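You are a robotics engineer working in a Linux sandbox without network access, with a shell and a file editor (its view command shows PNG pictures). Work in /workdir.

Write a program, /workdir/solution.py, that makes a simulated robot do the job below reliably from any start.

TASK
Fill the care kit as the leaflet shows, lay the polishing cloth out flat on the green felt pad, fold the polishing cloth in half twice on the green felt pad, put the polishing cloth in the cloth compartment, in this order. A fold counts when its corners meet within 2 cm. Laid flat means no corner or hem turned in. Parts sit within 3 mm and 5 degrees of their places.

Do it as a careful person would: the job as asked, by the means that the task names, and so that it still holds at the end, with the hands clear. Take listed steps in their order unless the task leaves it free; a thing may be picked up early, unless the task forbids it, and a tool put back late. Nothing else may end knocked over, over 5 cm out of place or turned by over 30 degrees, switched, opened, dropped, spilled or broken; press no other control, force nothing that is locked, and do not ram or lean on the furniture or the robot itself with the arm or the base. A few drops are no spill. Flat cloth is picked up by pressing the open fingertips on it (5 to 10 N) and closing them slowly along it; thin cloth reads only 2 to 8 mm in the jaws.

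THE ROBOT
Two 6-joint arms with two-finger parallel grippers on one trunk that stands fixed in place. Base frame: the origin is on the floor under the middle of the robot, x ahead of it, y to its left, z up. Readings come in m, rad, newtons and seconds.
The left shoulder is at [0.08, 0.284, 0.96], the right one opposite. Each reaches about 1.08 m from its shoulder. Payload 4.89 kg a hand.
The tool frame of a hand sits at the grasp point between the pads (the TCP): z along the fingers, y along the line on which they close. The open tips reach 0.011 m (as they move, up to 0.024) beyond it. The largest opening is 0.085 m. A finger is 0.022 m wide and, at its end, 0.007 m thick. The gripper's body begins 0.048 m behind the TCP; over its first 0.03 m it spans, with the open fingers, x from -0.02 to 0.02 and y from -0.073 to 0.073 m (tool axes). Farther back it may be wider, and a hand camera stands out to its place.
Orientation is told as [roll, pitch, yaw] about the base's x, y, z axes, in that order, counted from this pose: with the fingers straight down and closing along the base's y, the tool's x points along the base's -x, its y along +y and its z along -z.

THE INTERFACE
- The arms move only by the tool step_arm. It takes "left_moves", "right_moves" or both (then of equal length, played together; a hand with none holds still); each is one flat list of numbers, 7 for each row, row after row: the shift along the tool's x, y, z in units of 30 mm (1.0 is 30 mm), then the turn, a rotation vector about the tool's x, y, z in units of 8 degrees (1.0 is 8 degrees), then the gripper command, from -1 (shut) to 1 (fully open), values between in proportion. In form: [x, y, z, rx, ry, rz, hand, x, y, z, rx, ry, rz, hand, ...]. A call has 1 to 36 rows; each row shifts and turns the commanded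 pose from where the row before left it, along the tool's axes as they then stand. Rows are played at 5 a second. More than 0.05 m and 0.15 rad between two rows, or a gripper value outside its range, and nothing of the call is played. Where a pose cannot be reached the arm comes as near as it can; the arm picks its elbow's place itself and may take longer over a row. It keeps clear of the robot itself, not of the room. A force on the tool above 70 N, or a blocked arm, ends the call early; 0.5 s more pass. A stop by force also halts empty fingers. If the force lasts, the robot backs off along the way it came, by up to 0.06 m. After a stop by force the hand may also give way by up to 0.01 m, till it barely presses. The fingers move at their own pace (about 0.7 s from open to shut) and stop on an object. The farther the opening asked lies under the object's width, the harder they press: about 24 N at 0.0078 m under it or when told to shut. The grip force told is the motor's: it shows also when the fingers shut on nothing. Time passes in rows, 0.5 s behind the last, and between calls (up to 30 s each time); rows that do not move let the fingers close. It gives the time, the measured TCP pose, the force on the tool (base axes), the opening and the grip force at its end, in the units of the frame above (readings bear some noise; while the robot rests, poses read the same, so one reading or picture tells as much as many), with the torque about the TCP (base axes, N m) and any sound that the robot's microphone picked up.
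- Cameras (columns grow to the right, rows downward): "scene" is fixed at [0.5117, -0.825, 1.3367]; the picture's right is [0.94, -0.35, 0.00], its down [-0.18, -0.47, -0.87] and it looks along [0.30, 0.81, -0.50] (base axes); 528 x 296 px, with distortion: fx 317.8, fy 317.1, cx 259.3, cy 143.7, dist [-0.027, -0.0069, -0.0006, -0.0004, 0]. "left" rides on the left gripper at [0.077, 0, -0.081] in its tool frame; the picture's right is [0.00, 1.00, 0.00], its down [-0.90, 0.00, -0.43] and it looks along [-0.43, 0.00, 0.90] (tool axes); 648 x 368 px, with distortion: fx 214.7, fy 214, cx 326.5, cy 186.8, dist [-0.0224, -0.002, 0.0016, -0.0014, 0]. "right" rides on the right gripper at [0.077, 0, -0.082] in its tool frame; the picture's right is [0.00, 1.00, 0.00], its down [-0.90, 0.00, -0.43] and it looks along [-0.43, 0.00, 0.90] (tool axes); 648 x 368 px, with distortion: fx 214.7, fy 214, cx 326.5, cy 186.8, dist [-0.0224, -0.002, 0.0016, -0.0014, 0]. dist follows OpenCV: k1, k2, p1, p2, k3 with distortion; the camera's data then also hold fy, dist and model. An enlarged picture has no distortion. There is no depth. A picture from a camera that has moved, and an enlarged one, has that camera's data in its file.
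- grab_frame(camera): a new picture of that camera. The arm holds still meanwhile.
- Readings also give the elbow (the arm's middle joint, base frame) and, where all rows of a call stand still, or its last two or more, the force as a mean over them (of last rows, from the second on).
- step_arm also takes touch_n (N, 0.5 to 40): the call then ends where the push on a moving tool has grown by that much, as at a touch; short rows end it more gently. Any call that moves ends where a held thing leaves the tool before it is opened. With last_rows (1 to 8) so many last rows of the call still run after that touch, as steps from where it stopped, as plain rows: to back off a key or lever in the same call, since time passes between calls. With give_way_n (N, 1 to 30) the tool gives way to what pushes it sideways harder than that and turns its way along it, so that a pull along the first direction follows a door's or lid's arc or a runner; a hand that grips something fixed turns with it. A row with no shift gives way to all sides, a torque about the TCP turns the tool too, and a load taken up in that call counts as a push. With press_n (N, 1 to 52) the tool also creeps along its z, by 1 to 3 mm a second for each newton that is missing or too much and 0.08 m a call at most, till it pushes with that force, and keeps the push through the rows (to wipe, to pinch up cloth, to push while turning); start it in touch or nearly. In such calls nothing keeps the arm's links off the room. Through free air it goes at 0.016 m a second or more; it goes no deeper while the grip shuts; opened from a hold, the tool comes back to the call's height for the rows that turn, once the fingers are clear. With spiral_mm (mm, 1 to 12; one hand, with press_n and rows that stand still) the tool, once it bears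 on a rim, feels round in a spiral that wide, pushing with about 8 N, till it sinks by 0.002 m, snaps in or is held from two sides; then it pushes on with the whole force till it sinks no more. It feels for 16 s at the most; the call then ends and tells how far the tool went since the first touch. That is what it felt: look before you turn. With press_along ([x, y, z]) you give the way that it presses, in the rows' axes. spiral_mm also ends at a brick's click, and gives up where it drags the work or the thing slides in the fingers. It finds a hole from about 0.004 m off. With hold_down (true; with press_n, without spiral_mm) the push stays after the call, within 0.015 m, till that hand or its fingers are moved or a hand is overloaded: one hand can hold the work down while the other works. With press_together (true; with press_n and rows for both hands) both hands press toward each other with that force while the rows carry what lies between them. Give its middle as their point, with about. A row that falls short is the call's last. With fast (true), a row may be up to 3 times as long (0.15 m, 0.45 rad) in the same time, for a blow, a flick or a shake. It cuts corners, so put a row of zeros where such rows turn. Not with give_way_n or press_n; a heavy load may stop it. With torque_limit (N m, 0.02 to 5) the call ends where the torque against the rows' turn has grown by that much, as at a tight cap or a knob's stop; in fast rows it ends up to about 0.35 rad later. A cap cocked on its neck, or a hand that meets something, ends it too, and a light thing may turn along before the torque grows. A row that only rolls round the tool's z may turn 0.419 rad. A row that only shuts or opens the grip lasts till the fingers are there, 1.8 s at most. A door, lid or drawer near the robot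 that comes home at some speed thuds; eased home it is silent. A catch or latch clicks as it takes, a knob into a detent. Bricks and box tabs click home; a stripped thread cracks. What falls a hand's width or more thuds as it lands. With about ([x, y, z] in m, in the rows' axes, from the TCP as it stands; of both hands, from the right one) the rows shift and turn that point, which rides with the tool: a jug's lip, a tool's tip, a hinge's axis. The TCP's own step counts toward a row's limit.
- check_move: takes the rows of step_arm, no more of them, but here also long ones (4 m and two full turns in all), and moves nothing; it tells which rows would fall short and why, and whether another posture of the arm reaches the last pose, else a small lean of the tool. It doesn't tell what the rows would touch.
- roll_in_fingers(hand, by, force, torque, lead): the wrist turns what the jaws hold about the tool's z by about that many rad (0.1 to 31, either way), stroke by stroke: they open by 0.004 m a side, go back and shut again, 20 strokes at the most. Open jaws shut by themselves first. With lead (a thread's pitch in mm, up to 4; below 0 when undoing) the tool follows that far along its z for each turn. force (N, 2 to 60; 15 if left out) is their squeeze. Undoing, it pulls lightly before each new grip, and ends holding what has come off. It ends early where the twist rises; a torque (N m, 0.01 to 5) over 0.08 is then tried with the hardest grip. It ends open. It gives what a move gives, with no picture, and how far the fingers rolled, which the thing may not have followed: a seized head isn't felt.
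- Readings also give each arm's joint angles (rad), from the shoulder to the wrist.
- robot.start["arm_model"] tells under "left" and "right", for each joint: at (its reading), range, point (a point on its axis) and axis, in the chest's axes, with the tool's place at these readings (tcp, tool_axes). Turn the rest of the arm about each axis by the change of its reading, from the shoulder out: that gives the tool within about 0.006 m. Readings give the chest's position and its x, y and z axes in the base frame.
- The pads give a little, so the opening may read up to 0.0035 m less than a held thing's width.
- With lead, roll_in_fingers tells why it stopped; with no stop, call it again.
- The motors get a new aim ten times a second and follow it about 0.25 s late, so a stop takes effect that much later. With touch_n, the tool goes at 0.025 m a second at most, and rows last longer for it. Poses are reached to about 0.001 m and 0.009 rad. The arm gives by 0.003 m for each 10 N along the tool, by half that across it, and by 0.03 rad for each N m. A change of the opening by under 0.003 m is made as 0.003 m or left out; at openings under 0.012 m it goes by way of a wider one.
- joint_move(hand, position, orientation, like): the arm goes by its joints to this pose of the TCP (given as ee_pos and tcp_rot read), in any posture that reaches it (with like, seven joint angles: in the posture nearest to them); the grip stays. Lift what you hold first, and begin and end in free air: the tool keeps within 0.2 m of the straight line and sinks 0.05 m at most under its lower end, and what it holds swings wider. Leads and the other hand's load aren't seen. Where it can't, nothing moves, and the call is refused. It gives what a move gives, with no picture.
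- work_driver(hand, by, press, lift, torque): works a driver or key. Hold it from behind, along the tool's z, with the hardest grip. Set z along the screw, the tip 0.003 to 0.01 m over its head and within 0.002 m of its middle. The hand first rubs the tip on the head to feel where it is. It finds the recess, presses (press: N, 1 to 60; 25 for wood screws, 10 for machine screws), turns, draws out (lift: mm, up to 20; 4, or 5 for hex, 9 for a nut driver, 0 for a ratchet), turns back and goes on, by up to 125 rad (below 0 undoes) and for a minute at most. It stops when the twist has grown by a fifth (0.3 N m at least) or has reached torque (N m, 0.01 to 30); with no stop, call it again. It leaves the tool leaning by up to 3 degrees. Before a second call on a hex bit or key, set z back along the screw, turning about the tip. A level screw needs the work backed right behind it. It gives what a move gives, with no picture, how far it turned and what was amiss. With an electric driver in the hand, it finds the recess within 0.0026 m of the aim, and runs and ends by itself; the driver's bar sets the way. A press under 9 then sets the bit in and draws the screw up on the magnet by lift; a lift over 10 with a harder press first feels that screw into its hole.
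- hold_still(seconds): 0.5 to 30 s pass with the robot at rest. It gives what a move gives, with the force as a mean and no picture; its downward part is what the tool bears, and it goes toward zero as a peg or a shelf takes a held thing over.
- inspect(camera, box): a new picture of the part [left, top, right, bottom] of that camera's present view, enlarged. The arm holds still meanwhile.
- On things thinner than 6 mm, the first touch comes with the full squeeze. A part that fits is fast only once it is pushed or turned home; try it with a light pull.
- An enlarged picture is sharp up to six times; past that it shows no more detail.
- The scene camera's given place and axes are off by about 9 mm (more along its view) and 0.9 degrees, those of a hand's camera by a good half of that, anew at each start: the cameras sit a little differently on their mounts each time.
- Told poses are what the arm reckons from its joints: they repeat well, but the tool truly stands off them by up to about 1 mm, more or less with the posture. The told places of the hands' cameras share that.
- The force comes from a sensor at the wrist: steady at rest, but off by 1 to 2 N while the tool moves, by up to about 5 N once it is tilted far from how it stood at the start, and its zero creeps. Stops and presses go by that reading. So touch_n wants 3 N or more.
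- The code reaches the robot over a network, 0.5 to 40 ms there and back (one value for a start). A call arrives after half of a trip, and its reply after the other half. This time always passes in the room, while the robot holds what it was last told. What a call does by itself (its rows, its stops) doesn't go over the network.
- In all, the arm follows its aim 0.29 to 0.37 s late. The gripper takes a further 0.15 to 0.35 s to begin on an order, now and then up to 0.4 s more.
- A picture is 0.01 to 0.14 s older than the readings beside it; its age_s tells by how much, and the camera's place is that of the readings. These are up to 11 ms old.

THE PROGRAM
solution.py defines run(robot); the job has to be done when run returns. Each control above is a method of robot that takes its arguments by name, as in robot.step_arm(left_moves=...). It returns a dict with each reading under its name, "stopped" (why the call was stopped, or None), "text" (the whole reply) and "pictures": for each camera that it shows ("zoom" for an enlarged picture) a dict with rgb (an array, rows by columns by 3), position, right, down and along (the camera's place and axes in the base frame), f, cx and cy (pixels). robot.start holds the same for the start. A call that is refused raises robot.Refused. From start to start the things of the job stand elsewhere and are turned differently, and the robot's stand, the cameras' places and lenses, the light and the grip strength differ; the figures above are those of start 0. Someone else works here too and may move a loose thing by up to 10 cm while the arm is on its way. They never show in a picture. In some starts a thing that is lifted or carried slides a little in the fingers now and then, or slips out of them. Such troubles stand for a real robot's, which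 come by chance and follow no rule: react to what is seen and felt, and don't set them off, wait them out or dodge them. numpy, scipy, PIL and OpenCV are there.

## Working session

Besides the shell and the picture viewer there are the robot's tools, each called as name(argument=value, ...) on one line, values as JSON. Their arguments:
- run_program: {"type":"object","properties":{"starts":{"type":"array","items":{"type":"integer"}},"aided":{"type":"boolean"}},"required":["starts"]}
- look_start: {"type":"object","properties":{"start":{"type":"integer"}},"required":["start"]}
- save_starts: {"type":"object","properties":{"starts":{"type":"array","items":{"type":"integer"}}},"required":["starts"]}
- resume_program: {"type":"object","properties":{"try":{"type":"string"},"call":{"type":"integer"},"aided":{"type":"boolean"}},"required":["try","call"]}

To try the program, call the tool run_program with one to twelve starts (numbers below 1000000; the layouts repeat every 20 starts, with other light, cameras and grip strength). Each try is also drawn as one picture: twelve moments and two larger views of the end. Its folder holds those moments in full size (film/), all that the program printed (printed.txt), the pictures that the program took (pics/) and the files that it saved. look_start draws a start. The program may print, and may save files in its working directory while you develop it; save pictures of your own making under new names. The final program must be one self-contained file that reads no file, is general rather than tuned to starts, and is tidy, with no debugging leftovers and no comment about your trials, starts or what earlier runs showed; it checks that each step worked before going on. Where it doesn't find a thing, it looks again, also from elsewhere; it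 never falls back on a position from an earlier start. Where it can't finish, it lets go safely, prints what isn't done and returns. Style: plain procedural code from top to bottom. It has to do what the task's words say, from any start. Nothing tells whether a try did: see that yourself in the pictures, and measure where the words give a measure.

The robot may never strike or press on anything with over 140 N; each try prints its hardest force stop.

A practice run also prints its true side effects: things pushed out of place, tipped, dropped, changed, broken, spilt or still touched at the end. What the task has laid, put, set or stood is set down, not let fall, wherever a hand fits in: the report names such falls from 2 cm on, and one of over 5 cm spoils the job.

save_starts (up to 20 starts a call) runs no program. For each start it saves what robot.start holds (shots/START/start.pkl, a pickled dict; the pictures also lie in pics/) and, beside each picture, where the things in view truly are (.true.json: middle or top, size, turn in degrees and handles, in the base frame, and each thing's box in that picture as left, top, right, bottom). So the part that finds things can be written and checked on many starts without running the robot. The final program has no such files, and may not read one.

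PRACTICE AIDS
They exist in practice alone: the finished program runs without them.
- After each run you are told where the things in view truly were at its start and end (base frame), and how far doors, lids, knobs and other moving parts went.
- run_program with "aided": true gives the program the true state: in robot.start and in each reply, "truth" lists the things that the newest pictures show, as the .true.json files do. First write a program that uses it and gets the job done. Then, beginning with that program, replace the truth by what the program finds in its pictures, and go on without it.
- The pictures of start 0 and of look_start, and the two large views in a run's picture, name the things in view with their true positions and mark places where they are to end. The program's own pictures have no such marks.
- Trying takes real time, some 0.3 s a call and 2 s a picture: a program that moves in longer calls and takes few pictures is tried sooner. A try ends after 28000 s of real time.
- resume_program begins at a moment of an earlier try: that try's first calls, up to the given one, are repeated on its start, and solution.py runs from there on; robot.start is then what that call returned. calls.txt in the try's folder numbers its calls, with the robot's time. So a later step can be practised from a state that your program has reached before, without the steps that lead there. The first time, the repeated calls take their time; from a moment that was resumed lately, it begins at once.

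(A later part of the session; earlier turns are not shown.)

```bash
cd /workdir && cat src/40_kit.py
```

```text
# ---------------------------------------------------------------- filling the kit

CAMERA_BOX = ((0.02, 0.0, -0.14), (0.10, 0.035, -0.09))
WRIST_BOX = ((-0.04, 0.0, -0.25), (0.04, 0.04, -0.10))
HOVER = 0.118
POCKET_DEPTH = TRAY_PLATE - TRAY_FLOOR

# Where a pocket is felt for, in steps along the pads (the way in which a part can slide) and across them.
PROBE_STEP = 0.0015
PROBES = ((0, 0), (1, 0), (-1, 0), (0, 1), (0, -1), (1, 1), (-1, -1), (1, -1), (-1, 1),
          (2, 0), (-2, 0), (0, 2), (0, -2), (3, 0), (-3, 0), (4, 0), (-4, 0))


def tray_rims():
    """Points on the tops of the tray's walls and of its divider."""
    rims = [rectangle_edges((0, 0), np.subtract(TRAY_SIZE[:2], 2 * inset), z, 0.004, 0)[0]
            for inset in (0, TRAY_WALL) for z in (TRAY_SIZE[2], TRAY_SIZE[2] - 0.006)]
    divider = [(x, y, TRAY_SIZE[2]) for x in np.arange(-0.096, 0.097, 0.004) for y in (-0.031, -0.025)]
    return placed(S["tray"], np.concatenate(rims + [divider]))


def obstacles(but=None):
    return np.concatenate([tray_rims()] + packed_shapes(0) + loose_shapes(but, 0))


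def clearance(q, width, points, more=()):
    """The least gap between these points and the hand."""
    local = (points[np.linalg.norm(points[:, :2] - q[:2], axis=1) < 0.13] - q[:3]) @ tool_axes(q)
    local[:, 1] = np.abs(local[:, 1])
    gap = 0.05
    for low, high in (*finger_boxes(width), CAMERA_BOX, *more):
        out = np.maximum(low - local, local - high)
        gap = (np.linalg.norm(np.maximum(out, 0), axis=1) + np.minimum(out.max(1), 0)).min(initial=gap)
    return gap


def grasp_pose(name, place, grasp):
    """The hand's pose on a part that stands at a place. It leans only in the plane of the pads."""
    yaw = place[3] + grasp["turn"]
    height = PARTS[name]["hold"] + 0.011 * abs(np.sin(grasp["lean"])) - tip_shortfall(grasp["width"])
    return pose(place[:3] + grasp["along"] * heading(yaw) + height * UP, yaw, grasp["lean"] * heading(yaw)[:2])


def within_reach(q):
    outward = arm_plane("right", q[:3])
    return abs(q[3] - outward) < 2.9 and all(stretch("right", shifted(q, z * UP)) < LONGEST_STRETCH for z in (0, 0.1))


def plan_grasp(name, goal):
    """The grasp, and the turns of the part at both ends, that leave the fingers the most room."""
    part, place, near = PARTS[name], S["loose"][name], obstacles(but=name)
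    if np.size(part["size"]) == 1:
        kinds = [dict(turn=0.0, along=0.0, width=part["width"])]
        starts, ends = np.radians(range(-130, 131, 10)), goal[3] + np.radians(range(-100, 101, 5))
    else:
        kinds = [dict(turn=0.0, along=a, width=part["size"][1]) for a in (0, -0.012, 0.012, -0.022, 0.022)]
        kinds += [dict(turn=QUARTER, along=0.0, width=part["size"][0])]
        starts, ends = wrap(place[3], np.pi) + np.pi * vec(-1, 0, 1), goal[3] + np.pi * vec(-1, 0)
    options = []
    for kind in kinds:
        for end in ends:
            for lean in np.arange(0, 0.45, 0.03) * np.sign(np.cos(end + kind["turn"] - arm_plane("right", goal[:3]))):
                grasp = dict(kind, lean=lean, end=end - goal[3])
                q = grasp_pose(name, vec(*goal[:3], end), grasp)
                if within_reach(q) and abs(q[3]) < 2:
                    room = clearance(q, kind["width"] + 0.005, near)
                    worth = min(room, 0.004) - 0.0004 * abs(q[3]) - 0.004 * abs(lean) - 0.05 * abs(kind["along"])
                    options.append((worth - 0.003 * (kind["width"] > 0.07), room, grasp))
                    break
    best = None
    for worth, room, grasp in sorted(options, key=lambda option: -option[0])[:8]:
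        for start in starts:
            for spare in (0.02, 0.012):
                trial = dict(grasp, start=start, open=min(grasp["width"] + spare, WIDEST))
                q = grasp_pose(name, vec(*place[:3], start), trial)
                if within_reach(q):
                    gap = clearance(q, trial["open"], near)
                    total = worth + min(gap, 0.008) + 0.1 * spare - 0.0005 * abs(start - goal[3] - grasp["end"])
                    if best is None or total > best[0]:
                        best = (total, dict(trial, room=min(room, gap)))


def start_place(name, grasp):
    place = S["loose"][name]
    is_round = np.size(PARTS[name]["size"]) == 1
    return vec(*place[:3], grasp["start"] + (0 if is_round else wrap(place[3] - grasp["start"], np.pi)))


def rise(hand, z):
    q = here(hand)
    if q[2] < z - 0.005:
        move(hand, shifted(q, (z - q[2]) * UP))


def pick_part(name, goal, insist):
    """Take hold of a part. Returns the grasp, or None if things were not where they had been seen."""
    grasp = plan_grasp(name, goal)
    for _ in range(3):
        if grasp is None:
            return None
        seen = S["loose"][name]
        q = grasp_pose(name, start_place(name, grasp), grasp)
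        move("right", shifted(q, (S["table"] + HOVER - q[2]) * UP), step=0.048, width=grasp["open"])
        pic = look("right", seen[:3] + 0.03 * UP, 0.24)
        if not parts_unmoved(pic) and not insist:
            return None
        S["loose"][name], met = fit_part(without([pic], loose_shapes(but=name))[0], name, S["loose"][name])
        if met < (0.4 if on_tray(seen) else 0.55):
            return None
        q = grasp_pose(name, start_place(name, grasp), grasp)
        if apart(seen, S["loose"][name]) < 0.012 and \
                clearance(q, grasp["open"], obstacles(but=name)) > min(grasp["room"], 0.004) - 0.002:
            break
        grasp = plan_grasp(name, goal)
    else:
        return None
    clear = shifted(q, (height_of(name) - PARTS[name]["hold"] + 0.012) * UP)
    move("right", clear)
    move("right", q, step=0.005, touch_n=5)
    if S["now"]["stopped"]:
        return None
    settle("right", q)
    set_grip(["right"], 0)
    if not holds_part(grasp):
        set_grip(["right"], grasp["open"])
        return None
    return grasp


def held_place(name, grasp):
    """Where the part in the right hand is, going by the hand's pose."""
    q = here("right")
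    yaw = q[3] - grasp["turn"]
    return vec(*(q[:3] - grasp_pose(name, vec(0, 0, 0, yaw), grasp)[:3]), yaw)


def holds_part(grasp):
    return abs(opening("right") - grasp["width"] + 0.001) < 0.004


def seat_pose(name, grasp):
    return grasp_pose(name, pocket_place(name) + (0, 0, 0, grasp["end"]), grasp)


def carry_part(name, grasp, q):
    """Bring the held part over a pose, just so high that it clears what stands on the way even if it slides."""
    part, start, near = PARTS[name], here("right"), obstacles(but=name)
    half = np.max(part["size"]) / 2 + abs(grasp["along"])
    slide = height_of(name) - part["hold"]
    sag = min(slide, 0.022) - 0.005 if holds_part(grasp) else slide
    load = ((-half, 0, -0.03), (half, half, part["hold"] + sag + half * abs(grasp["lean"])))
    for z in grasp_pose(name, vec(0, 0, S["table"] + sag, 0), grasp)[2] + np.arange(0.041, 0.12, 0.003):
        a, b = shifted(start, max(z - start[2], 0) * UP), shifted(q, (z - q[2]) * UP)
        if min(clearance(a + (b - a) * k, grasp["width"], near, [load]) for k in np.linspace(0.1, 0.9, 25)) > 0.006:
            break
    width = opening("right")
    return all(move("right", p, step=step) and opening("right") > width - 0.003 for p, step in ((a, 0.02), (b, 0.03)))


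def track_tray(pic, hidden=()):
    """Follow the tray, which lies loose, in a picture. False if it is no longer close to its place."""
    masked = without([pic], packed_shapes() + loose_shapes() + list(hidden))
    fits = [fit_edges(masked, S["tray"], tray_model, reaches) for reaches in ((0.003, 0.002), (0.008, 0.004, 0.002))]
    place, met = max(fits, key=lambda fit: fit[1])
    if met > 0.6:
        S["tray"] = place
    return met > 0.6


def lower_onto(q):
    """Go straight down on a pose till the hand or its load touches. Returns how far short of it that is."""
    start = shifted(q, (here("right")[2] - q[2]) * UP)
    move("right", start, step=0.02)
    settle("right", start)
    move("right", shifted(q, -0.003 * UP), step=0.003, touch_n=4)
    return here("right")[2] - q[2]


def seat_part(name, grasp, probes):
    """Lower the held part into its pocket; where it lands on the rim, try again close by."""
    seat = seat_pose(name, grasp)
    for along, across in probes:
        short = lower_onto(shifted(seat, PROBE_STEP * turn(seat[3]) @ vec(along, across, 0)))
        if 0.003 < short < 0.8 * POCKET_DEPTH:
            move("right", shifted(here("right"), -(short + 0.002) * UP), step=0.003, touch_n=9)
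        if not holds_part(grasp) or short > POCKET_DEPTH + 0.005:
            return False
        if here("right")[2] - seat[2] < 0.6 * POCKET_DEPTH:
            return True
        move("right", shifted(here("right"), 0.005 * UP))
    return False


def pack_part(name, insist):
    """Take a part to its pocket. If it slides in the jaws or will not go in, it is set down again where it stood.

    To insist is to feel for the pocket farther afield, and to go on although a neighbour is not recognised.
    """
    grasp, probes = pick_part(name, pocket_place(name), insist), PROBES if insist else PROBES[:9]
    if grasp is None:
        return False
    back = here("right")
    del S["loose"][name]
    if carry_part(name, grasp, seat_pose(name, grasp)):
        in_hand = part_points(name, held_place(name, grasp), 0.006)
        if track_tray(look("right", pocket_place(name)[:3], 0.26), [in_hand]) and seat_part(name, grasp, probes):
            S["packed"].append(name)
    if name not in S["packed"] and opening("right") > 0.005:
        if apart(here("right"), back) < 0.005 or carry_part(name, grasp, back):
            lower_onto(back)
    set_grip(["right"], grasp["width"] + 0.005)
    return name in S["packed"]


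def standing_place():
    """Where a fallen part is stood up: on the pad, so near the table's edge that a level hand has room."""
    return vec(S["edge"] + 0.06, S["pad"][1] - 0.11, pad_top(), 0)


def lying_grasp(name, place, width):
    """The hand's pose on a lying part, slanted toward the part's foot, and the pose in which the part stands."""
    part, near = PARTS[name], obstacles(but=name)
    waist = place[:3] + (part["waist"] - height_of(name) / 2) * heading(place[3]) + part["size"] / 2 * UP
    outward = arm_plane("right", waist)
    yaw = outward + np.clip(wrap(place[3] - outward), -2.85, 2.85)
    options = []
    for slant in np.arange(-0.1, 0.55, 0.05):
        deepest = (part["size"] / 2 - 0.002 - 0.011 * abs(np.sin(slant))) / np.cos(slant)
        past_axis = min(0.008 + tip_shortfall(part["size"]), deepest)
        q = advanced(pose(waist, yaw, -slant * heading(yaw)[:2]), past_axis)
        upright = advanced(pose(standing_place()[:3] + part["waist"] * UP, 0, (QUARTER - slant, 0)), past_axis)
        if within_reach(q):
            options.append((min(clearance(q, width, near, [WRIST_BOX]), 0.004) + 0.004 * slant, q, upright))
    return max(options, key=lambda option: option[0])[1:] if options else None


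def stand_up(name, place):
    """Take a part that lies on its side and set it upright. Returns whether that was done."""
    size, high = PARTS[name]["size"], S["table"] + 0.14
    poses = lying_grasp(name, place, size + 0.016)
    if poses is None:
        return False
    q, upright = poses
    move("right", at_level(advanced(q, -0.06), high - 0.02), advanced(q, -0.06), width=size + 0.016)
    move("right", q, step=0.005, touch_n=5)
    if here("right")[2] < q[2] + 0.004:
        set_grip(["right"], 0)
    held = abs(opening("right") - size) < 0.005 and \
        move("right", at_level(q, high), pose(at_height(upright, high)), shifted(upright, 0.035 * UP), step=0.03)
    if held:
        lower_onto(upright)
    set_grip(["right"], size + 0.016)
    clear = advanced(here("right"), -0.05)
    move("right", clear, at_level(clear, high), pose(at_height(clear, high)))
    return held


def view_tray(y):
    """A picture from above a point on the tray's middle line, with the tray's place brought up to date."""
    for _ in range(2):
        pic = look_down("right", placed(S["tray"], vec(0, y, TRAY_PLATE)), 0.19, 0.34)
        if track_tray(pic):
            break
        S["tray"] = sight_tray(S["tray"][:3])
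    return pic


def in_pocket(pic, name):
    place = pocket_place(name)
    hiding = [part_points(other, pocket_place(other), 0.002) for other in S["packed"]
              if other != name and height_of(other) > height_of(name) - 0.005]
    return match_part(without([pic], hiding), name, place, 0.008, 0.001, place[2])[0] > 0.16


def sight_on_tray(name):
    """The place of a part that has come down upright on the tray, or None."""
    best = (LEAST_MATCH[PARTS[name]["tone"]], None)
    for y in (-0.06, 0.06):
        pics, foot = without([view_tray(y)], packed_shapes()), S["table"] + TRAY_PLATE
        for _ in range(2):
            score, place = match_part(pics, name, S["tray"], 0.17, foot=foot)
            foot = tray_height(name, place)
        if score > best[0] and np.abs((place - S["tray"])[:3] @ turn(S["tray"][3]) / TRAY_SIZE)[:2].max() < 0.5:
            best = (score, vec(*place[:2], foot, place[3]))
    return best[1]


def empty_pockets():
    """The parts that are not in their pockets, seen from up to three sides."""
    missing = list(PARTS)
    for y in (-0.1, -0.05, -0.15):
        if missing:
            pic = view_tray(y)
            missing = [name for name in missing if not in_pocket(pic, name)]
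    return missing


def search_for(name, aside):
    """Look over the bench anew for a part that may have been moved or may have fallen."""
    S["tray"] = sight_tray(S["tray"][:3])
    pics = overview(aside)
    fallen = sight_lying(pics, name) if "waist" in PARTS[name] else None
    if fallen is not None and stand_up(name, fallen):
        S["loose"][name] = standing_place()
    elif name not in S["loose"]:
        place = sight_on_tray(name)
        if place is not None:
            S["loose"][name] = place


def find_and_pack(name):
    for attempt, aside in enumerate((0, 0, 0.06, -0.06, 0, 0)):
        if attempt or name not in S["loose"]:
            search_for(name, aside)
        done = name in S["loose"] and pack_part(name, attempt > 1)
        rise("right", S["table"] + HOVER)
        if done:
            return
    raise Stuck(f"the {name} could not be packed")


def fill_kit():
    overview()
    missing = list(PARTS)
    for _ in range(2):
        for name in missing:
            find_and_pack(name)
        missing = empty_pockets()
        if not missing:
            return
        S["packed"] = [name for name in PARTS if name not in missing]
    raise Stuck(f"the {missing[0]} does not stay in its pocket")
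```

```bash
cd /workdir && cat src/50_spread.py src/70_run.py
```

```text
# ---------------------------------------------------------------- laying the cloth out

SIDE = 0.294
CELL = 0.001
SNAG_FORCE = 6


def pad_top():
    return S["table"] + PAD_SIZE[2]


def cloth_points(pic, centre, half, z, in_tray=False, past_edge=-0.002):
    """The cloth as points a millimetre apart at the height z; none if it is not there."""
    pics = without([pic], packed_shapes() + ([] if in_tray else [tray_points(0.004)]))
    plan = plan_view(pics, "cloth on pine" if in_tray else "cloth", centre, half, [z], CELL)
    cells = grid(centre, half, z, CELL)
    labels, _ = ndimage.label(ndimage.binary_closing((plan > 0.5) & (cells[..., 0] > S["edge"] - past_edge)))
    sizes = np.bincount(labels.ravel())
    sizes[0] = 0
    return cells[(sizes > max(0.4 * sizes.max(), 0.003 / CELL ** 2))[labels]]


def area(points):
    return len(points) * CELL ** 2


def farthest(points, way):
    return points[(points @ way).argmax()]


def leftward(way):
    return np.cross(UP, way)


def corners_of(points):
    """The cloth's corners, anticlockwise from the far left one, and the width of the bluntest."""
    skew = wrap(np.radians(cv2.minAreaRect(points[:, :2].astype(np.float32) * 1000)[2]), QUARTER)
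    corners, blunt = [], 0.0
    for k in range(4):
        way = heading(skew + (k + 0.5) * QUARTER)
        corners.append(farthest(points, way))
        blunt = max(blunt, np.ptp(points[(points - corners[-1]) @ way > -0.005] @ leftward(way)))
    return np.array(corners), blunt


def sight_cloth():
    """The cloth, wherever it lies on the bench."""
    for x, y in ((-0.05, 0.28), (-0.05, 0.0), (0.0, 0.5)):
        move("left", view_pose("left", S["pad"], x, y, 0.27), step=0.048, width=0)
        points = cloth_points(look("left"), here("left")[:3], 0.5, S["table"] + 0.01)
        if len(points):
            return points
    raise Stuck("the cloth was not found")


def holds_cloth(hand):
    return 0.0007 < opening(hand) < 0.009


def clamped(hands, thickest):
    """Whether the jaws have shut on cloth no thicker than this. Where a stiff fold blocks them, they shut anew."""
    for _ in range(3):
        blocked = [hand for hand in hands if opening(hand) >= thickest]
        if blocked:
            set_grip(blocked, max(opening(hand) for hand in blocked) + 0.006)
            set_grip(blocked, 0)
    return all(0.0007 < opening(hand) < thickest for hand in hands)


def grasp_tip(heap):
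    """Take the raised corner of the heap by its faces, with the left hand."""
    outward, pitch = heading(np.radians(-139)), np.radians(38)
    near = farthest(heap, outward) - 0.04 * outward
    close = cloth_points(look_down("left", near, 0.14, 0.2), near, 0.12, S["table"] + 0.009)
    if not len(close):
        return False
    tip = farthest(close, outward)
    yaw = bearing(heap.mean(0) - tip) + 0.1
    spot = at_height(tip, S["table"] + 0.011 * np.sin(pitch) + 0.002) + 0.011 * heading(yaw)
    q = pose(spot, yaw, pitch * heading(yaw)[:2])
    back = shifted(q, -0.04 * heading(yaw) + 0.005 * UP)
    move("left", shifted(back, 0.06 * UP), back, width=0.028)
    move("left", q, step=0.01)
    set_grip(["left"], 0)
    return clamped(["left"], 0.009)


def corner_pose(spot, yaw, slant):
    """The left hand's pose with a corner in it; the slant lets the cloth's diagonal hang straight."""
    return reachable("left", spot, yaw, -slant * heading(yaw)[:2])


def hang_before_edge(y, yaw):
    """Lift the held cloth clear and let it down before the table's edge."""
    x, low, high, start = S["edge"], S["table"] + 0.025, S["table"] + 0.38, here("left")
    lifted = 0.9 * at_height(start, S["table"] + 0.13) + 0.1 * vec(x, y, high)
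    move("left", reachable("left", lifted, start[3], start[4:] / 2),
         pose(vec(x + 0.1, (start[1] + y) / 2, high), (start[3] + yaw) / 2),
         corner_pose(vec(x - 0.12, y, high), yaw, 0.8), corner_pose(vec(x - 0.12, y, low + 0.125), yaw, 0.8), step=0.035)
    move("left", corner_pose(vec(x - 0.035, y, low), yaw, 0.8), step=0.02)


def drag(way):
    """Draw the held cloth along a way. Where it catches on the table's edge, lift it free and go on."""
    for slope in (0.7, 1.0, 1.3, 1.5):
        if move("left", *way, step=0.005, touch_n=SNAG_FORCE) or not touched():
            break
        q = here("left")
        span = max(q[0] - S["edge"], 0.03)
        freeing = [shifted(q, vec(span * np.cos(a) - span, 0, span * np.sin(a))) for a in (0.5 * slope, slope)]
        move("left", shifted(q, vec(-0.012, 0, 0.005)), *freeing, step=0.02)
        move("left", shifted(freeing[1], 0.02 * vec(np.cos(slope), 0, np.sin(slope))), step=0.005, touch_n=SNAG_FORCE)
        move("left", freeing[0], shifted(q, vec(-0.012, 0, 0)), step=0.02)
        way = [p for p in way if apart(p, way[-1]) < apart(q, way[-1])]
    return holds_cloth("left") and apart(here("left"), way[-1]) < 0.012


def wing_spans(axis):
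    """How far the held cloth reaches to the right and to the left of the line along which it was drawn."""
    points = cloth_points(look("right"), S["pad"][:3] + (0, 0.08, 0), 0.36, pad_top())
    aside = (points - here("left")[:3]) @ leftward(heading(axis))
    return -aside.min(initial=0), aside.max(initial=0)


def draw_onto_pad(yaw):
    """Draw the held cloth over the table's edge, which opens it, and swing it round square onto the pad."""
    arc = [placed(S["pad"], vec(0.118, -0.118, PAD_SIZE[2] + 0.012))]
    for k in range(8):
        arc.insert(0, at_height(arc[0] - 0.036 * heading((k - 7.5) * np.pi / 32 - 0.87), S["table"] + 0.02))
    hang_before_edge(arc[0][1], yaw)
    straight = [corner_pose(vec(S["edge"] + 0.12, *arc[0][1:]), yaw, 0.8), corner_pose(arc[0], yaw, 0.5)]
    if not drag(straight) or min(wing_spans(0)) < 0.155:
        return False
    swing = [corner_pose(arc[k], yaw - k * np.pi / 32, 0.5 - 0.05 * k) for k in range(1, 9)]
    return drag(swing)


def let_go(hands, width=0.03):
    set_grip(hands, width)
    follow({hand: [shifted(here(hand), 0.08 * UP - 0.015 * tool_axes(here(hand))[:, 2])] for hand in hands}, 0.03)


def lay_corner_down():
    q, ahead = here("left"), heading(-QUARTER / 2)
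    low = shifted(q, 0.008 * ahead + (pad_top() + 0.008 - q[2]) * UP)
    way = [low, shifted(low, 0.016 * ahead + 0.005 * UP), shifted(low, 0.03 * ahead + 0.006 * UP),
           shifted(low, 0.02 * ahead + 0.08 * UP)]
    follow({"left": [reachable("left", p[:3], p[3], p[4:]) for p in way]}, 0.008, widths=[0, 0.032, 0.032, 0.032])
    stroke(q[:3] - 0.014 * ahead, 0.015 * ahead)


def stroke(spot, shift):
    """Press the shut fingertips on the cloth and slide it along with them."""
    hand = "left" if spot[1] > S["pad"][1] or spot[0] > S["pad"][0] else "right"
    if hand == "right":
        move("left", pose(vec(S["edge"] + 0.1, S["pad"][1] + 0.2, S["table"] + 0.28)), step=0.048)
    q = reachable(hand, at_height(spot, pad_top()) + shift + 0.02 * UP)
    q = shifted(q, -shift - 0.02 * UP)
    move(hand, reachable(hand, q[:3] + 0.1 * UP), shifted(q, 0.015 * UP), width=0)
    move(hand, shifted(q, -0.008 * UP), step=0.004, touch_n=3)
    q = shifted(here(hand), -0.0015 * UP)
    move(hand, q, shifted(q, shift), step=0.006)
    move(hand, shifted(q, shift + 0.01 * UP), reachable(hand, q[:3] + shift + 0.1 * UP))
    if hand == "right":
        watch_pad()


def squared(corners):
    """Where the corners of the smooth cloth belong. A diagonal that is taut already stays as it lies."""
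    half = SIDE / np.sqrt(2)
    taut = [k for k in range(4) if apart(corners[k], corners[k - 2]) > 2 * half - 0.008] or list(range(4))
    middle = corners[taut].mean(0)
    out = unit(sum(turn(-k * QUARTER) @ (corners[k] - middle) for k in taut))
    return np.array([middle + half * turn(k * QUARTER) @ out for k in range(4)])


def on_pad(points, margin):
    return np.abs((points - S["pad"][:3]) @ turn(S["pad"][3]))[:, :2].max() < PAD_SIZE[0] / 2 + margin


def smoothed_corners():
    """Stroke the pleats out of the cloth. Returns its corners if it then lies flat on the pad, else None."""
    for strokes_left in (3, 2, 1, 0):
        points = cloth_points(look_down("left", S["pad"][:3], 0.3, 0.5), S["pad"][:3], 0.26, pad_top() + 0.001)
        if area(points) < 0.75 * SIDE ** 2:
            return None
        corners, blunt = corners_of(points)
        lacks = squared(corners) - corners
        slack = np.linalg.norm(lacks, axis=1)
        if slack.max() < (0.006 if strokes_left > 1 else 0.01):
            return corners if blunt < 0.022 and area(points) > 0.93 * SIDE ** 2 and on_pad(corners, 0.015) else None
        for k in np.flatnonzero(slack > 0.005) if strokes_left else ():
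            stroke(corners[k] + 0.03 * unit(points.mean(0) - corners[k]), lacks[k] + 0.002 * unit(lacks[k]))
    return None


def watch_pad():
    """Put the right hand where its camera sees the pad and the left arm has room."""
    move("right", pose(vec(S["edge"] + 0.02, S["pad"][1] - 0.22, S["table"] + 0.28), 0, (0, 0.35)), step=0.048, width=0)


def spread_cloth():
    """Lay the heap out flat on the pad. Returns the cloth's corners."""
    watch_pad()
    for _ in range(4):
        if grasp_tip(sight_cloth()):
            break
        let_go(["left"])
    else:
        raise Stuck("no corner of the cloth could be taken")
    for attempt in range(6):
        if draw_onto_pad(QUARTER if attempt % 2 else 0.2 - QUARTER):
            break
    else:
        raise Stuck("the cloth did not open")
    lay_corner_down()
    corners = smoothed_corners()
    if corners is None:
        raise Stuck("the cloth does not lie flat")
    return corners




# ---------------------------------------------------------------- the job

def leave():
    """Set down on the pad whatever the hands still hold, and take them clear."""
    holding = [hand for hand in HANDS if S["grip"][hand] == 0 and opening(hand) > 0.0007]
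    if holding:
        start = np.mean([here(hand)[:3] for hand in holding], 0)
        over = placed(S["pad"], vec(-0.06, 0, 0.3))
        follow({hand: [shifted(here(hand), (over[2] - start[2]) * UP), shifted(here(hand), over - start)] for hand in holding})
        follow({hand: [shifted(here(hand), -0.28 * UP)] for hand in holding}, 0.005, touch_n=4)
        let_go(holding, max(opening(hand) for hand in holding) + 0.02)
    for hand in HANDS:
        park(hand)


def run(robot):
    begin(robot)
    to_do = ["fill the care kit", "lay the cloth out flat", "fold the cloth twice", "put the cloth in its compartment"]
    try:
        survey()
        fill_kit()
        to_do.pop(0)
        corners = spread_cloth()
        to_do.pop(0)
        packet, along = fold_cloth(corners)
        to_do.pop(0)
        stow_cloth(packet, along)
        print("The job is done.")
    except (Stuck, robot.Refused) as reason:
        print(f"Stopped, as {reason}. Not done: {'; '.join(to_do)}.")
    if "edge" in S:
        leave()
```

```bash
cd /workdir && cat src/60_fold.py; cat dev/r_full.py dev/dbg.py
```

```text
# ---------------------------------------------------------------- folding the cloth and putting it away

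PINCH_WIDTH = 0.041
OVERHANG = 0.024
HEM_PITCH = 1.1
CREASE_PITCH = 1.2
CREASE_BITE = 0.007
TWO_LAYERS = 0.00165
FOUR_LAYERS = 0.0026
TOE_IN = {"left": 0.1, "right": -0.4}


def pinch_pose(hand, spot, yaw, lean):
    """The pose for a pinch of flat cloth; it leans only in the plane of the pads, as far as reach demands."""
    while True:
        q = pose(spot + 0.011 * abs(np.sin(lean)) * UP + 0.02 * lean * heading(yaw), yaw, lean * heading(yaw)[:2])
        outward = np.sign((spot - S["base"][hand]) @ heading(yaw))
        if stretch(hand, shifted(q, 0.01 * UP)) < LONGEST_STRETCH + 0.005 or abs(lean) > 0.6:
            return q
        lean += 0.03 * outward


def pinch(poses):
    """Press the open fingertips on the flat cloth, shut them slowly and lift it a little.

    Returns whether each hand has a clean ridge of two layers; if not, the cloth is put down again.
    """
    follow({hand: [reachable(hand, q[:3] + 0.07 * UP, q[3], q[4:]), shifted(q, 0.01 * UP)]
            for hand, q in poses.items()}, widths=[PINCH_WIDTH] * 2)
    pressed = {}
    for hand, q in poses.items():
        move(hand, shifted(q, 0.004 * UP), shifted(q, -0.01 * UP), step=0.004, touch_n=3)
        pressed[hand] = shifted(q, (here(hand)[2] - q[2] - 0.0033) * UP)
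    follow({hand: [q] * 8 for hand, q in pressed.items()}, widths=[*np.linspace(PINCH_WIDTH, 0, 7), 0])
    follow({hand: [shifted(q, 0.012 * UP), shifted(q, 0.025 * UP), shifted(q, 0.025 * UP)] for hand, q in pressed.items()})
    if all(TWO_LAYERS < opening(hand) < 0.0045 for hand in poses):
        return True
    follow({hand: [shifted(q, 0.008 * UP)] for hand, q in pressed.items()}, 0.012)
    let_go(list(poses))
    return False


def strip_middle():
    """The y of the folded cloth's middle: on the pad, and where both arms reach it."""
    return np.clip(0.13, S["pad"][1] - 0.075, S["pad"][1] + 0.075)


def far_hem(spots, along):
    """From the left hand as it stands: where the strip's far end is, in line with each of these spots."""
    centre = np.mean(spots, 0)
    points = cloth_points(look("left", centre, 0.2), centre, 0.12, pad_top() + 0.002)
    in_line = [points[np.abs((points - spot) @ leftward(along)) < 0.01] - spot for spot in spots]
    return np.array([spot + along * ((line @ along).max() if len(line) else 0) for spot, line in zip(spots, in_line)])


def pinch_middles(corners, aside):
    """Pinch the middles of the cloth's far and near hems."""
    poses = {}
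    for hand, left, right, side, lean in (("left", corners[0], corners[3], -1, 0.0), ("right", corners[1], corners[2], 1, 0.1)):
        hem = unit(right - left)
        spot = left + (max(apart(left, right) / 2, SIDE / 2 - 0.001) + aside) * hem + side * 0.015 * leftward(hem)
        poses[hand] = pinch_pose(hand, at_height(spot, pad_top()), bearing(leftward(hem)), lean)
    return pinch(poses)


def fold_once():
    """Lift the pinched cloth so that it hangs double, and lay it down on the pad as a strip.

    The strip is then drawn toward the robot till its end juts out over the table's edge.
    """
    start = {hand: here(hand) for hand in HANDS}
    span, skew = apart(start["left"], start["right"]), bearing(start["left"] - start["right"])
    first = at_height(start["left"] + start["right"], 2 * pad_top()) / 2

    def carry(way, step):
        follow({hand: [reachable(hand, middle + side * span * heading(angle), start[hand][3] + angle - skew,
                                 start[hand][4:]) for middle, angle in way]
                for hand, side in (("left", 0.5), ("right", -0.5))}, step)

    last, left = vec(S["pad"][0] - 0.025, strip_middle() - 0.074, pad_top()), vec(0, 1, 0)
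    carry([(first + 0.08 * UP, skew), (first + 0.15 * UP, skew), (last + 0.17 * left + 0.17 * UP, 0)], 0.02)
    carry([(last + behind * left + height * UP, 0)
           for behind, height in ((0.17, 0.135), (0.14, 0.125), (0.08, 0.08), (0, 0.012))], 0.015)
    last = vec(S["edge"] - 0.003 + span / 2, last[1], pad_top() + 0.012)
    for _ in range(3):
        if not all(holds_cloth(hand) for hand in HANDS):
            break
        carry([(last, 0.025)], 0.012)
        end = far_hem([at_height(here("left"), pad_top()) + (0.02, 0.105, 0)], vec(1, 0, 0))[0]
        lack = OVERHANG - SIDE + end[0] - S["edge"]
        if abs(lack) < 0.003:
            break
        last[0] -= np.clip(lack if lack > 0 else lack - 0.008, -0.03, 0.03)
    held = all(holds_cloth(hand) for hand in HANDS)
    let_go(HANDS)
    return held


def sight_folded(height, size, thickness):
    """The folded cloth's points, its corners, and the way from its near end to its far end."""
    park("right")
    spot = vec(S["pad"][0] - 0.03, strip_middle(), S["table"])
    points = cloth_points(look_down("left", spot, height, size), spot, 0.24, pad_top() + thickness)
    if not len(points):
        return points, np.zeros((4, 3)), vec(1, 0, 0)
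    corners = corners_of(points)[0] * (1, 1, 0) + pad_top() * UP
    return points, corners, unit(corners[0] + corners[3] - corners[1] - corners[2])


def is_neat(points, along, length, width):
    """Whether the cloth fills a rectangle that is no larger than this."""
    sides = (np.ptp(points @ along), np.ptp(points @ leftward(along))) if len(points) else (0, 0)
    return 0.8 * length < sides[0] < length and 0.75 * width < sides[1] < width and area(points) > 0.8 * np.prod(sides)


def hem_pose(hand, tip, along, pitch):
    """A hand's pose on a hem that runs across a direction. It is pitched forward as far as reach demands."""
    while True:
        tilt = Rotation.from_rotvec(-pitch * leftward(along)) * Rotation.from_rotvec(-TOE_IN[hand] * along)
        q = pose_of(tip, tilt.as_matrix() @ tool_axes(pose(tip, bearing(along) - np.sign(TOE_IN[hand]) * QUARTER)))
        if stretch(hand, q) < LONGEST_STRETCH or pitch > 0.7:
            return q
        pitch += 0.02


def follow_hem(way, along, step, widths=None):
    """Move both hands; each entry of the way holds their fingertips' places and their pitch."""
    return follow({hand: [hem_pose(hand, tips[k], along, pitch) for tips, pitch in way]
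                   for k, hand in enumerate(HANDS)}, step, widths)


def grasp_hem(near, along):
    """Take the strip's drooping end by its faces; the lower fingers swing it up before the jaws shut."""
    def jaws(gap, ahead, height):
        lower = near + ahead * along + height * UP
        return lower + gap / 2 * (np.cos(HEM_PITCH) * along + np.sin(HEM_PITCH) * UP), HEM_PITCH

    def work_jaws(stages):
        follow_hem([jaws(*stage) for stage in stages], along, 0.02, [stage[0] for stage in stages])

    aside = np.outer((1, -1), leftward(along))
    way_in = [(near + 0.1 * aside + 0.18 * UP, 0.4), (near + 0.02 * aside - 0.04 * along + 0.08 * UP, 0.9),
              jaws(0.056, -0.045, -0.03), jaws(0.056, -0.02, -0.03), jaws(0.056, 0.005, -0.03)]
    closing = [(0.056, 0.005, -0.024), (0.05, 0.005, -0.018), (0.044, 0.004, -0.012), (0.038, 0.002, -0.006),
               (0.032, 0, -0.001), (0.024, 0, 0.001), (0.016, -0.001, 0.002), (0.008, -0.002, 0.003)] + [(0, 0, 0.006)] * 3
    if follow_hem(way_in, along, 0.035, [0.056] * 5):
        work_jaws(closing)
        if clamped(HANDS, 0.005):
            return True
        work_jaws([(0.032, -0.002, 0.003)] * 3 + closing[3::-1])
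    follow_hem(way_in[::-1], along, 0.035, [0.056] * 5)
    return False


def fold_again(corners, along):
    """Turn the end of the strip that juts out over onto its other end.

    The arch is just taut enough for the fold to reach the strip's middle before it closes to a crease.
    """
    far_left, near_left, near_right, far_right = corners
    near = np.array([near_left - 0.022 * leftward(along), near_right + 0.026 * leftward(along)])
    near -= np.outer(near[:, 0] - S["edge"] + 0.009, along) / along[0]
    far = far_left - np.outer((0.022, 0.022 + apart(*near)), unit(far_left - far_right))
    bite = SIDE - np.linalg.norm(far - near, axis=1)
    if bite.min() < 0.004 or not grasp_hem(near, along):
        return False

    def arch(end, stations):
        follow_hem([(near + share * (end - near) + height * UP, pitch) for share, height, pitch in stations], along, 0.02)

    arch(far - np.outer(bite + 0.02, along),
         ((0.03, 0.045, 0.9), (0.15, 0.08, 0.55), (0.32, 0.104, 0.2), (0.52, 0.115, 0), (0.68, 0.107, -0.15)))
    end = far_hem(far, along) - np.outer(bite + 0.015, along)
    arch(end, ((0.8, 0.085, -0.2), (0.9, 0.054, -0.2), (1, 0.019, 0)))
    held = all(opening(hand) > 0.0007 for hand in HANDS)
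    follow_hem([(end + ahead * along + height * UP, 0) for ahead, height in ((0.012, 0.019), (0.03, 0.016), (0.03, 0.046))],
               along, 0.005, [0.03] * 3)
    follow_hem([(end + 0.04 * np.outer((1, -1), leftward(along)) + 0.13 * UP, 0)], along, 0.04)
    return held


def sweep_corners(corner, along):
    """Pass the shut fingertips low over the place where the cloth's corners meet, to lay down any that stands up."""
    out = unit(2 * along + leftward(along))
    way = [reachable("left", corner + ahead * out + height * UP, bearing(out))
           for ahead, height in ((-0.045, 0.05), (-0.045, 0.012), (-0.03, 0.0085), (0.022, 0.0075), (0.03, 0.05))]
    move("left", way[0], step=0.048, width=0)
    move("left", *way[1:], step=0.012)


def fold_cloth(corners):
    """Fold the flat cloth twice. Returns the packet's points and its direction."""
    for aside in (0, -0.003, 0.003, 0):
        if pinch_middles(corners, aside):
            break
        watch_pad()
        corners = smoothed_corners()
        if corners is None:
            raise Stuck("the cloth no longer lies flat")
    else:
        raise Stuck("the cloth could not be pinched")
    fold_once()
    for _ in range(3):
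        strip, corners, along = sight_folded(0.26, 0.44, 0.002)
        if not is_neat(strip, along, 0.3, 0.175):
            raise Stuck("the first fold is not neat")
        if fold_again(corners, along):
            break
    park("right")
    sweep_corners(corners[0], along)
    packet, _, along = sight_folded(0.22, 0.36, 0.005)
    if not is_neat(packet, along, 0.175, 0.175):
        raise Stuck("the second fold is not neat")
    return packet, along


def overhang_at(y):
    """How far the cloth juts out over the table's edge."""
    spot = vec(S["edge"], y, S["table"])
    move("right", pose(spot + (0.065, 0, 0.07)))
    points = cloth_points(look("right", spot, 0.16), spot, 0.08, S["table"] + 0.002, past_edge=0.05)
    return S["edge"] - points[np.abs(points[:, 1] - y) < 0.01][:, 0].min(initial=S["edge"] + 0.08)


def draw_to_edge(way_down, y):
    """Come down on the packet with the open fingertips and draw it along, till they stand over the table's edge."""
    move("right", shifted(way_down[0], 0.08 * UP), shifted(way_down[0], 0.016 * UP), width=0.04)
    move("right", *way_down, step=0.003)
    move("right", here("right"), here("right"), press_n=6)
    move("right", pose(vec(min(S["edge"] + 0.006, here("right")[0]), y, here("right")[2])), step=0.006, press_n=6)
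    last = pose(vec(S["edge"] - 0.007, y, here("right")[2] - 0.002))
    move("right", shifted(here("right"), -0.002 * UP), last, step=0.006)
    move("right", shifted(last, 0.04 * UP), step=0.015)


def slide_to_edge(points, along):
    """Press the packet's last fold flat and draw it by that till it juts out over the table's edge. Returns its y.

    The flat crease ties the top layer to the bottom one, so that the layers do not slide on each other.
    """
    across = leftward(along)
    middle = ((points @ across).max() + (points @ across).min()) / 2
    crease = farthest(points[np.abs(points @ across - middle) < 0.001], -along)
    draw_to_edge([pose(at_height(crease + behind * along, pad_top() + height), bearing(along))
                  for behind, height in ((0.003, 0.0123), (0.013, 0.0063), (0.015, 0.0033))], crease[1])
    return crease[1]


def grasp_crease(y, juts):
    """Take the crease that juts out by its faces; the lower finger comes up under it as the jaws shut.

    Jaws that find only the outer layer draw it farther out and take a deeper bite.
    """
    def jaws(gap, ahead, height):
        lower = vec(S["edge"] + ahead, y, S["table"] + height)
        return pose(lower + gap / 2 * vec(np.cos(CREASE_PITCH), 0, np.sin(CREASE_PITCH)), -QUARTER, (CREASE_PITCH, 0))

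    def work_jaws(stages, ahead):
        follow({"right": [jaws(gap, ahead, height) for gap, height in stages]}, 0.02, [gap for gap, _ in stages])

    bite = min(CREASE_BITE - juts, -0.003)
    way_in = [pose(vec(S["edge"] - 0.04, y, S["table"] + 0.09), -QUARTER, (0.8, 0))]
    way_in += [jaws(0.048, bite - back, -0.022) for back in (0.04, 0.016, 0)]
    closing = [(0.048, -0.022), (0.04, -0.014), (0.032, -0.007), (0.024, -0.002), (0.016, 0), (0.008, 0.001)]
    if move("right", *way_in, step=0.025, width=0.048):
        for deep in (False, True):
            work_jaws(closing[1:] + [(0, 0.003)] * 3, bite)
            if not clamped(["right"], 0.007):
                break
            if deep or opening("right") > FOUR_LAYERS:
                return True
            move("right", jaws(0, bite - 0.015, 0.003), step=0.005)
            work_jaws(closing[::-1], bite - 0.015)
            move("right", way_in[-1])
    move("right", *way_in[::-1], step=0.025, width=0.048)
    return False


def take_packet(points, along):
    """Bring the packet to the table's edge and take it by its crease. Returns whether the right hand has it."""
    y = slide_to_edge(points, along)
    for _ in range(4):
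        juts = overhang_at(y)
        if juts > CREASE_BITE + 0.002:
            if grasp_crease(y, juts):
                return True
        elif juts > -0.03:
            draw_to_edge([pose(vec(S["edge"] + 0.011 - juts, y, pad_top() + height)) for height in (0.0083, 0.0013)], y)
        else:
            break
    return False


def lay_in_compartment():
    """Lift the held packet till it hangs, and draw it over the tray's near wall, which keeps its layers together.

    The fingers point the way of the draw, so that the packet meets the wall with its bulging side.
    """
    ahead = heading(wrap(S["tray"][3], np.pi))
    floor, q = placed(S["tray"], COMPARTMENT), here("right")

    def at(x, height, pitch):
        return reachable("right", floor + x * ahead + height * UP, bearing(ahead) - QUARTER, pitch * ahead[:2])

    peel = [pose(q[:3] + (x, 0, z), -QUARTER, (pitch, 0)) for x, z, pitch in ((0, 0.04, 1.0), (0.03, 0.1, 0.7), (0.08, 0.18, 0.5))]
    move("right", *peel, at(-0.135, 0.18, 0.5), step=0.02)
    move("right", at(-0.135, 0.155, 0.5), at(-0.08, 0.14, 0.4), step=0.014)
    move("right", at(-0.02, 0.09, 0.3), at(0.03, 0.045, 0.2), at(0.058, 0.018, 0.2), step=0.014)
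    q = here("right")
    follow({"right": [q, q, shifted(q, 0.01 * UP + 0.008 * ahead), shifted(q, 0.1 * UP + 0.008 * ahead)]}, 0.015, [0.022] * 4)


def lies_in_compartment():
    pic = view_tray(COMPARTMENT[1])
    floor = placed(S["tray"], COMPARTMENT)
    points = cloth_points(pic, floor, 0.16, floor[2] + 0.008, in_tray=True)
    return area(points) > 0.6 * (SIDE / 2) ** 2 and np.abs((points - floor) @ turn(S["tray"][3]))[:, :2].max() < 0.098


def stow_cloth(packet, along):
    park("left")
    view_tray(COMPARTMENT[1])
    for _ in range(2):
        if len(packet) and take_packet(packet, along):
            break
        packet, _, along = sight_folded(0.22, 0.36, 0.005)
        park("left")
    else:
        raise Stuck("the folded cloth could not be taken")
    lay_in_compartment()
    if not lies_in_compartment():
        raise Stuck("the cloth does not lie within its compartment")

def _held(name, grasp):
    t = seen(name)
    if t:
        e = (vec(*t['centre']) - held_place(name, grasp)[:3] - height_of(name) / 2 * UP) * 1000
        log('   held', name, r3(e, 1), t.get('yaw'))
        if np.abs(e).max() > 3: log('   ! held', name, r3(e, 1))
_seat = seat_part
def seat_part(name, grasp, probes):
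    _held(name, grasp); D['probes'] = 0; ok = _seat(name, grasp, probes)
    D.setdefault('pr', []).append(D['probes'])
    if not ok: log('   ! seat failed', name)
    return ok
hook('lower_onto', lambda o, *a: D.update(probes=D.get('probes', 0) + 1))
hook('sight_tray', lambda o, *a: S['packed'] and log('   ! sight_tray', r3(o)))
def _kit(o):
    keep('kit'); T = D['truth']; tr = T['care kit tray']; place = vec(*tr['centre'][:2], 0.74, np.radians(tr['yaw'] + 90))
    e = {n: np.linalg.norm(vec(*T[n]['centre']) - placed(place, vec(*POCKETS[n], TRAY_FLOOR + height_of(n) / 2))) for n in PARTS}
    log('   = kit', round(S['now']['t']), 'probes', ''.join(map(str, D.get('pr', []))), 'worst', round(max(e.values()) * 1000))
hook('fill_kit', _kit)
hook('draw_onto_pad', lambda o, *a: D.update(draws=D.get('draws', 0) + 1))
hook('stroke', lambda o, *a: D.update(strokes=D.get('strokes', 0) + 1))
def _flat(o):
    if seen('polishing cloth'): order()
    keep('flat'); log('   = flat', o is not None, 'draws', D.get('draws'), 'strokes', D.get('strokes'), cl() and (cl()[1:], gaps(seen('polishing cloth'))))
hook('smoothed_corners', _flat)
hook('pinch', lambda o, p: log('   = pinch', o, [opening(h) for h in p]))
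hook('grasp_hem', lambda o, *a: log('   = hem', o, [opening(h) for h in HANDS]))
hook('grasp_crease', lambda o, *a: log('   = crease', o, opening('right')))
def _neat(o, points, along, length, width):
    sides = (np.ptp(points @ along), np.ptp(points @ leftward(along))); tag = 'strip' if length > 0.2 else 'packet'
    keep(tag); log('   =', tag, o, r3(sides, 3), round(area(points) / np.prod(sides), 3), seen('polishing cloth') and (seen('polishing cloth')['top_z'], short()))
hook('is_neat', _neat)
hook('overhang_at', lambda o, *a: log('   = slid', round(o, 3), S['robot'].r.start.get('truth') and short(peek(box=(60, 70, 330, 230)))))
hook('lies_in_compartment', lambda o: log('   = end', o, seen('polishing cloth') and short()))
def report():
    for l in open('log.txt'):
        l = l.rstrip()
        if l.startswith(('   !', '   =', 'hook')): print(l.strip()[:150].replace('np.float64', ''))
        elif 'stopped in' in l and 'as was asked' not in l or 'left the tool' in l or ('TOUCH' in l or 'as was asked' in l) and ('pick_part' in l or 'drag' in l): print('!', l[:45], l[l.find(' w='):][:70])
    print(round(S['now']['t']), round(time.time() - D['t0']))
_run = run
def run(robot):
    try: _run(Spy(robot))
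    finally: report()

# ---- dev helpers
import pickle, time, sys, traceback
D = dict(n=0, calls=0, truth={}, t0=time.time())
def log(*a):
    with open('log.txt', 'a') as f: print(*a, file=f)
def r3(v, k=4): return np.round(np.array(v, float), k).tolist()
def who():
    return '/'.join([f.name for f in traceback.extract_stack()[:-2] if f.name not in ('follow', 'move', '<module>', 'run', 'look', 'call', 'wrapped', '<lambda>', '<listcomp>','<dictcomp>') and f.filename == who.__code__.co_filename][-2:])
class Spy:
    def __init__(s, robot): s.r = robot; s.start = robot.start; s.Refused = robot.Refused
    def __getattr__(s, name):
        def call(**kw):
            r = getattr(s.r, name)(**kw); D['calls'] += 1
            D['truth'].update({t['name']: t for t in r.get('truth') or []})
            if name in ('grab_frame', 'inspect'):
                pic = dict(list(r['pictures'].values())[0]); h = kw['camera']; pic.update(hand=h, truth=r.get('truth'))
                if h in HANDS: pic.update(q=here(h), width=opening(h))
                pic['S'] = {k: v for k, v in S.items() if k not in ('robot', 'now') and not callable(v)}
                D['n'] += 1; D['last'] = r.get('truth'); tag = f"{D['n']:03d}_{who().split('/')[-1]}"
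                pickle.dump(pic, open(tag + '.pkl', 'wb')); log(f"#{D['calls']} PIC {tag} {h}")
            else:
                old = S['now']; S['now'] = r
                for h in HANDS:
                    if h + '_moves' in kw or kw.get('hand') == h:
                        extra = [l[:160] for l in r['text'].split('\n') if not l.startswith(('chest', 'left joints', 'right joints', 'left_', 'right_', 't:', 'stopped'))]
                        log(f"#{D['calls']} t={r['t']:.1f} {who()} {h[0]} q={r3(here(h))} F={r[h+'_wrist_force']} w={r[h+'_width']}", (r['stopped'] or '')[:90], extra or '')
                S['now'] = old
            return r
        return call
def keep(tag): pickle.dump({k: v for k, v in S.items() if k not in ('robot', 'now') and not callable(v)}, open(f'{tag}.state', 'wb')); log('STATE', tag, D['calls'])
def hook(name, after):
    f = globals()[name]
    def wrapped(*a, **k):
        out = f(*a, **k)
        try: after(out, *a, **k)
        except Exception as e: log('hook', name, repr(e))
        return out
    globals()[name] = wrapped
def seen(name): return {t['name']: t for t in D.get('last') or []}.get(name)
hook('fit_part', lambda o, pic, n, pl: log('   fit', n, r3(o[0]), round(o[1], 2), 'err', seen(n) and r3((o[0][:2] - seen(n)['centre'][:2]) * 1000, 1), seen(n) and seen(n)['centre']))
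hook('track_tray', lambda o, *a: log('   tray', o, r3(S['tray']), [(t['name'], t.get('centre'), t.get('yaw')) for t in D.get('last') or [] if 'tray' in t['name'] or (t['name'] in PARTS and t['name'] not in S['loose'] and t['name'] not in S['packed'])]))
hook('spot_parts', lambda o, *a: log('   spot', {n: round(apart(p, D['truth'][n]['centre']) * 1000) if n in D['truth'] else r3(p) for n, p in S['loose'].items()}))
hook('plan_grasp', lambda o, *a: log('   plan', o and {k: round(float(v), 3) for k, v in o.items()}))
hook('survey', lambda o: (log('   survey', {k: r3(S[k]) for k in ('pad', 'tray', 'edge', 'table')}, {h: r3(S['mount'][h] * 1000, 1) for h in HANDS}), keep('survey')))
def spy(tag, at=None, size=0.5):
    pic = D.get('scene')
    if pic is None: pic = D['scene'] = dict(position=vec(0.5117,-0.825,1.3367), right=vec(.94,-.35,0), down=vec(-.18,-.47,-.87), along=vec(.3,.81,-.5))
    at = vec(S['pad'][0]-0.12, S['pad'][1]-0.03, 0.76) if at is None else at
    d = at - pic['position']; z = d @ pic['along']; u = 318*(d@pic['right'])/z+259; v = 317*(d@pic['down'])/z+144; s = 318*size/z/2
    r = S['robot'].r.inspect(camera='scene', box=[int(max(0,u-s*1.4)), int(max(0,v-s*0.8)), int(min(528,u+s*1.4)), int(min(296,v+s*0.8))]); D['calls'] += 1; D['n'] += 1
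    pickle.dump(dict(rgb=r['pictures']['zoom']['rgb'][::-1,::-1]), open(f"{D['n']:03d}_spy_{tag}.pkl", 'wb'))
    t = {t['name']: t for t in r.get('truth') or []}.get('polishing cloth'); log(f"#{D['calls']} SPY", tag, t and (t['own_corners'], t['top_z'], t['lies_open']))
def cl():
    t = seen('polishing cloth'); return t and (t['own_corners'], t['top_z'], t['lies_open'])
hook('cloth_points', lambda o, *a, **k: cl() and log('   cloth', cl(), gaps(seen('polishing cloth'))))
def resume(robot, state):
    import base64
    now = robot.start if 'left_ee_pos' in robot.start else robot.step_arm(left_moves=[0]*6+[-1])
    key = min(state, key=lambda k: abs(k[0] + 1 - now['t'])); log('resume', key, now['t'])
    S.clear(); S.update(pickle.loads(base64.b64decode(state[key]))); S['robot'] = Spy(robot); S['now'] = now
    for h in HANDS: S['grip'][h] = 0 if opening(h) < 0.01 else opening(h)
def quick(robot):
    begin(Spy(robot)); T = {t['name']: t for t in robot.start['truth']}; p = T['green felt pad']['top']
    S.update(pad=vec(p[0], p[1], 0.74, 0), table=0.74, edge=p[0] - 0.2, tray=vec(p[0] + 0.067, p[1] - 0.385, 0.74, 0), packed=[], loose={}, end=-0.6)
    c = T['cork block']['centre']; D['seed'] = int(robot.start['pictures']['scene']['rgb'].sum()) % 100000
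def peek(cam='scene', box=(100, 90, 300, 210), tag=None):
    r = S['robot'].r.inspect(camera=cam, box=list(box)); D['calls'] += 1
    if tag: D['n'] += 1; pickle.dump(dict(rgb=r['pictures']['zoom']['rgb'][::-1,::-1]), open(f"{D['n']:03d}_spy_{tag}.pkl", 'wb'))
    return {t['name']: t for t in r.get('truth') or []}.get('polishing cloth')
def gaps(t):
    c = np.array(t['own_corners']); d = np.linalg.norm(c[:, None] - c, axis=-1) * 1000
    return sorted(np.round(d[np.triu_indices(4, 1)]).astype(int).tolist())
def order():
    c = np.array(seen('polishing cloth')['own_corners']); m = c.mean(0)
    S['order'] = [int(np.argmax((c - m) @ heading((k + 0.5) * QUARTER))) for k in range(4)]
def signed(t=None, skew=0.0):
    """NL-FL, NR-FR, FR-FL in strip axes (along, across), mm"""
    t = t or seen('polishing cloth'); c = np.array(t['own_corners'])[S['order']] @ turn(skew) * 1000
    return dict(far=r3(c[0] - c[3], 0), near=r3(c[1] - c[2], 0), flap=r3(((c[1] + c[2]) - (c[0] + c[3])) / 2, 0), gaps=gaps(t), top=t['top_z'], open=t['lies_open'])
def spy_pinch():
    for h, i, j in (('left', 0, 3), ('right', 1, 2)):
        t = peek() if h == 'left' else t
        if t:
            d = np.linalg.norm((np.array(t['own_corners'])[S['order']] - here(h)[:3])[:, :2], axis=1) * 1000
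            print('   pinch', h, 'top', round(d[i]), 'bottom', round(d[j]), 'w', opening(h))
hook('wing_spans', lambda o, *a: log('   spans', r3(o, 3)))
hook('corners_of', lambda o, p: log('   corners', r3(o[0][:, :2], 3), 'blunt', round(o[1], 3), 'area', round(area(p) / SIDE ** 2, 3)))
def raw(t=None):
    t = t or peek(); return t and np.round(np.array(t['own_corners'])[S['order']] * 1000).astype(int).tolist()
def short(t=None):
    d = signed(t); return [[int(v) for v in d[k]] for k in ('far', 'near', 'flap')] + ['max', max(d['gaps']) if max(d['gaps']) < 200 else d['gaps'][1]]
def side(tag, at, size=0.1):
    pic = look('left', at, size)
hook('fit_lying', lambda o, pic, n, pl: log('   ! lying', n, r3(o[0], 3), round(o[1], 2), seen(n) and seen(n)['centre']))
hook('stand_up', lambda o, n, pl: log('   ! stand_up', n, o))
hook('sight_on_tray', lambda o, n: log('   ! on tray', n, o is not None and r3(o, 3), seen(n) and seen(n)['centre']))
```

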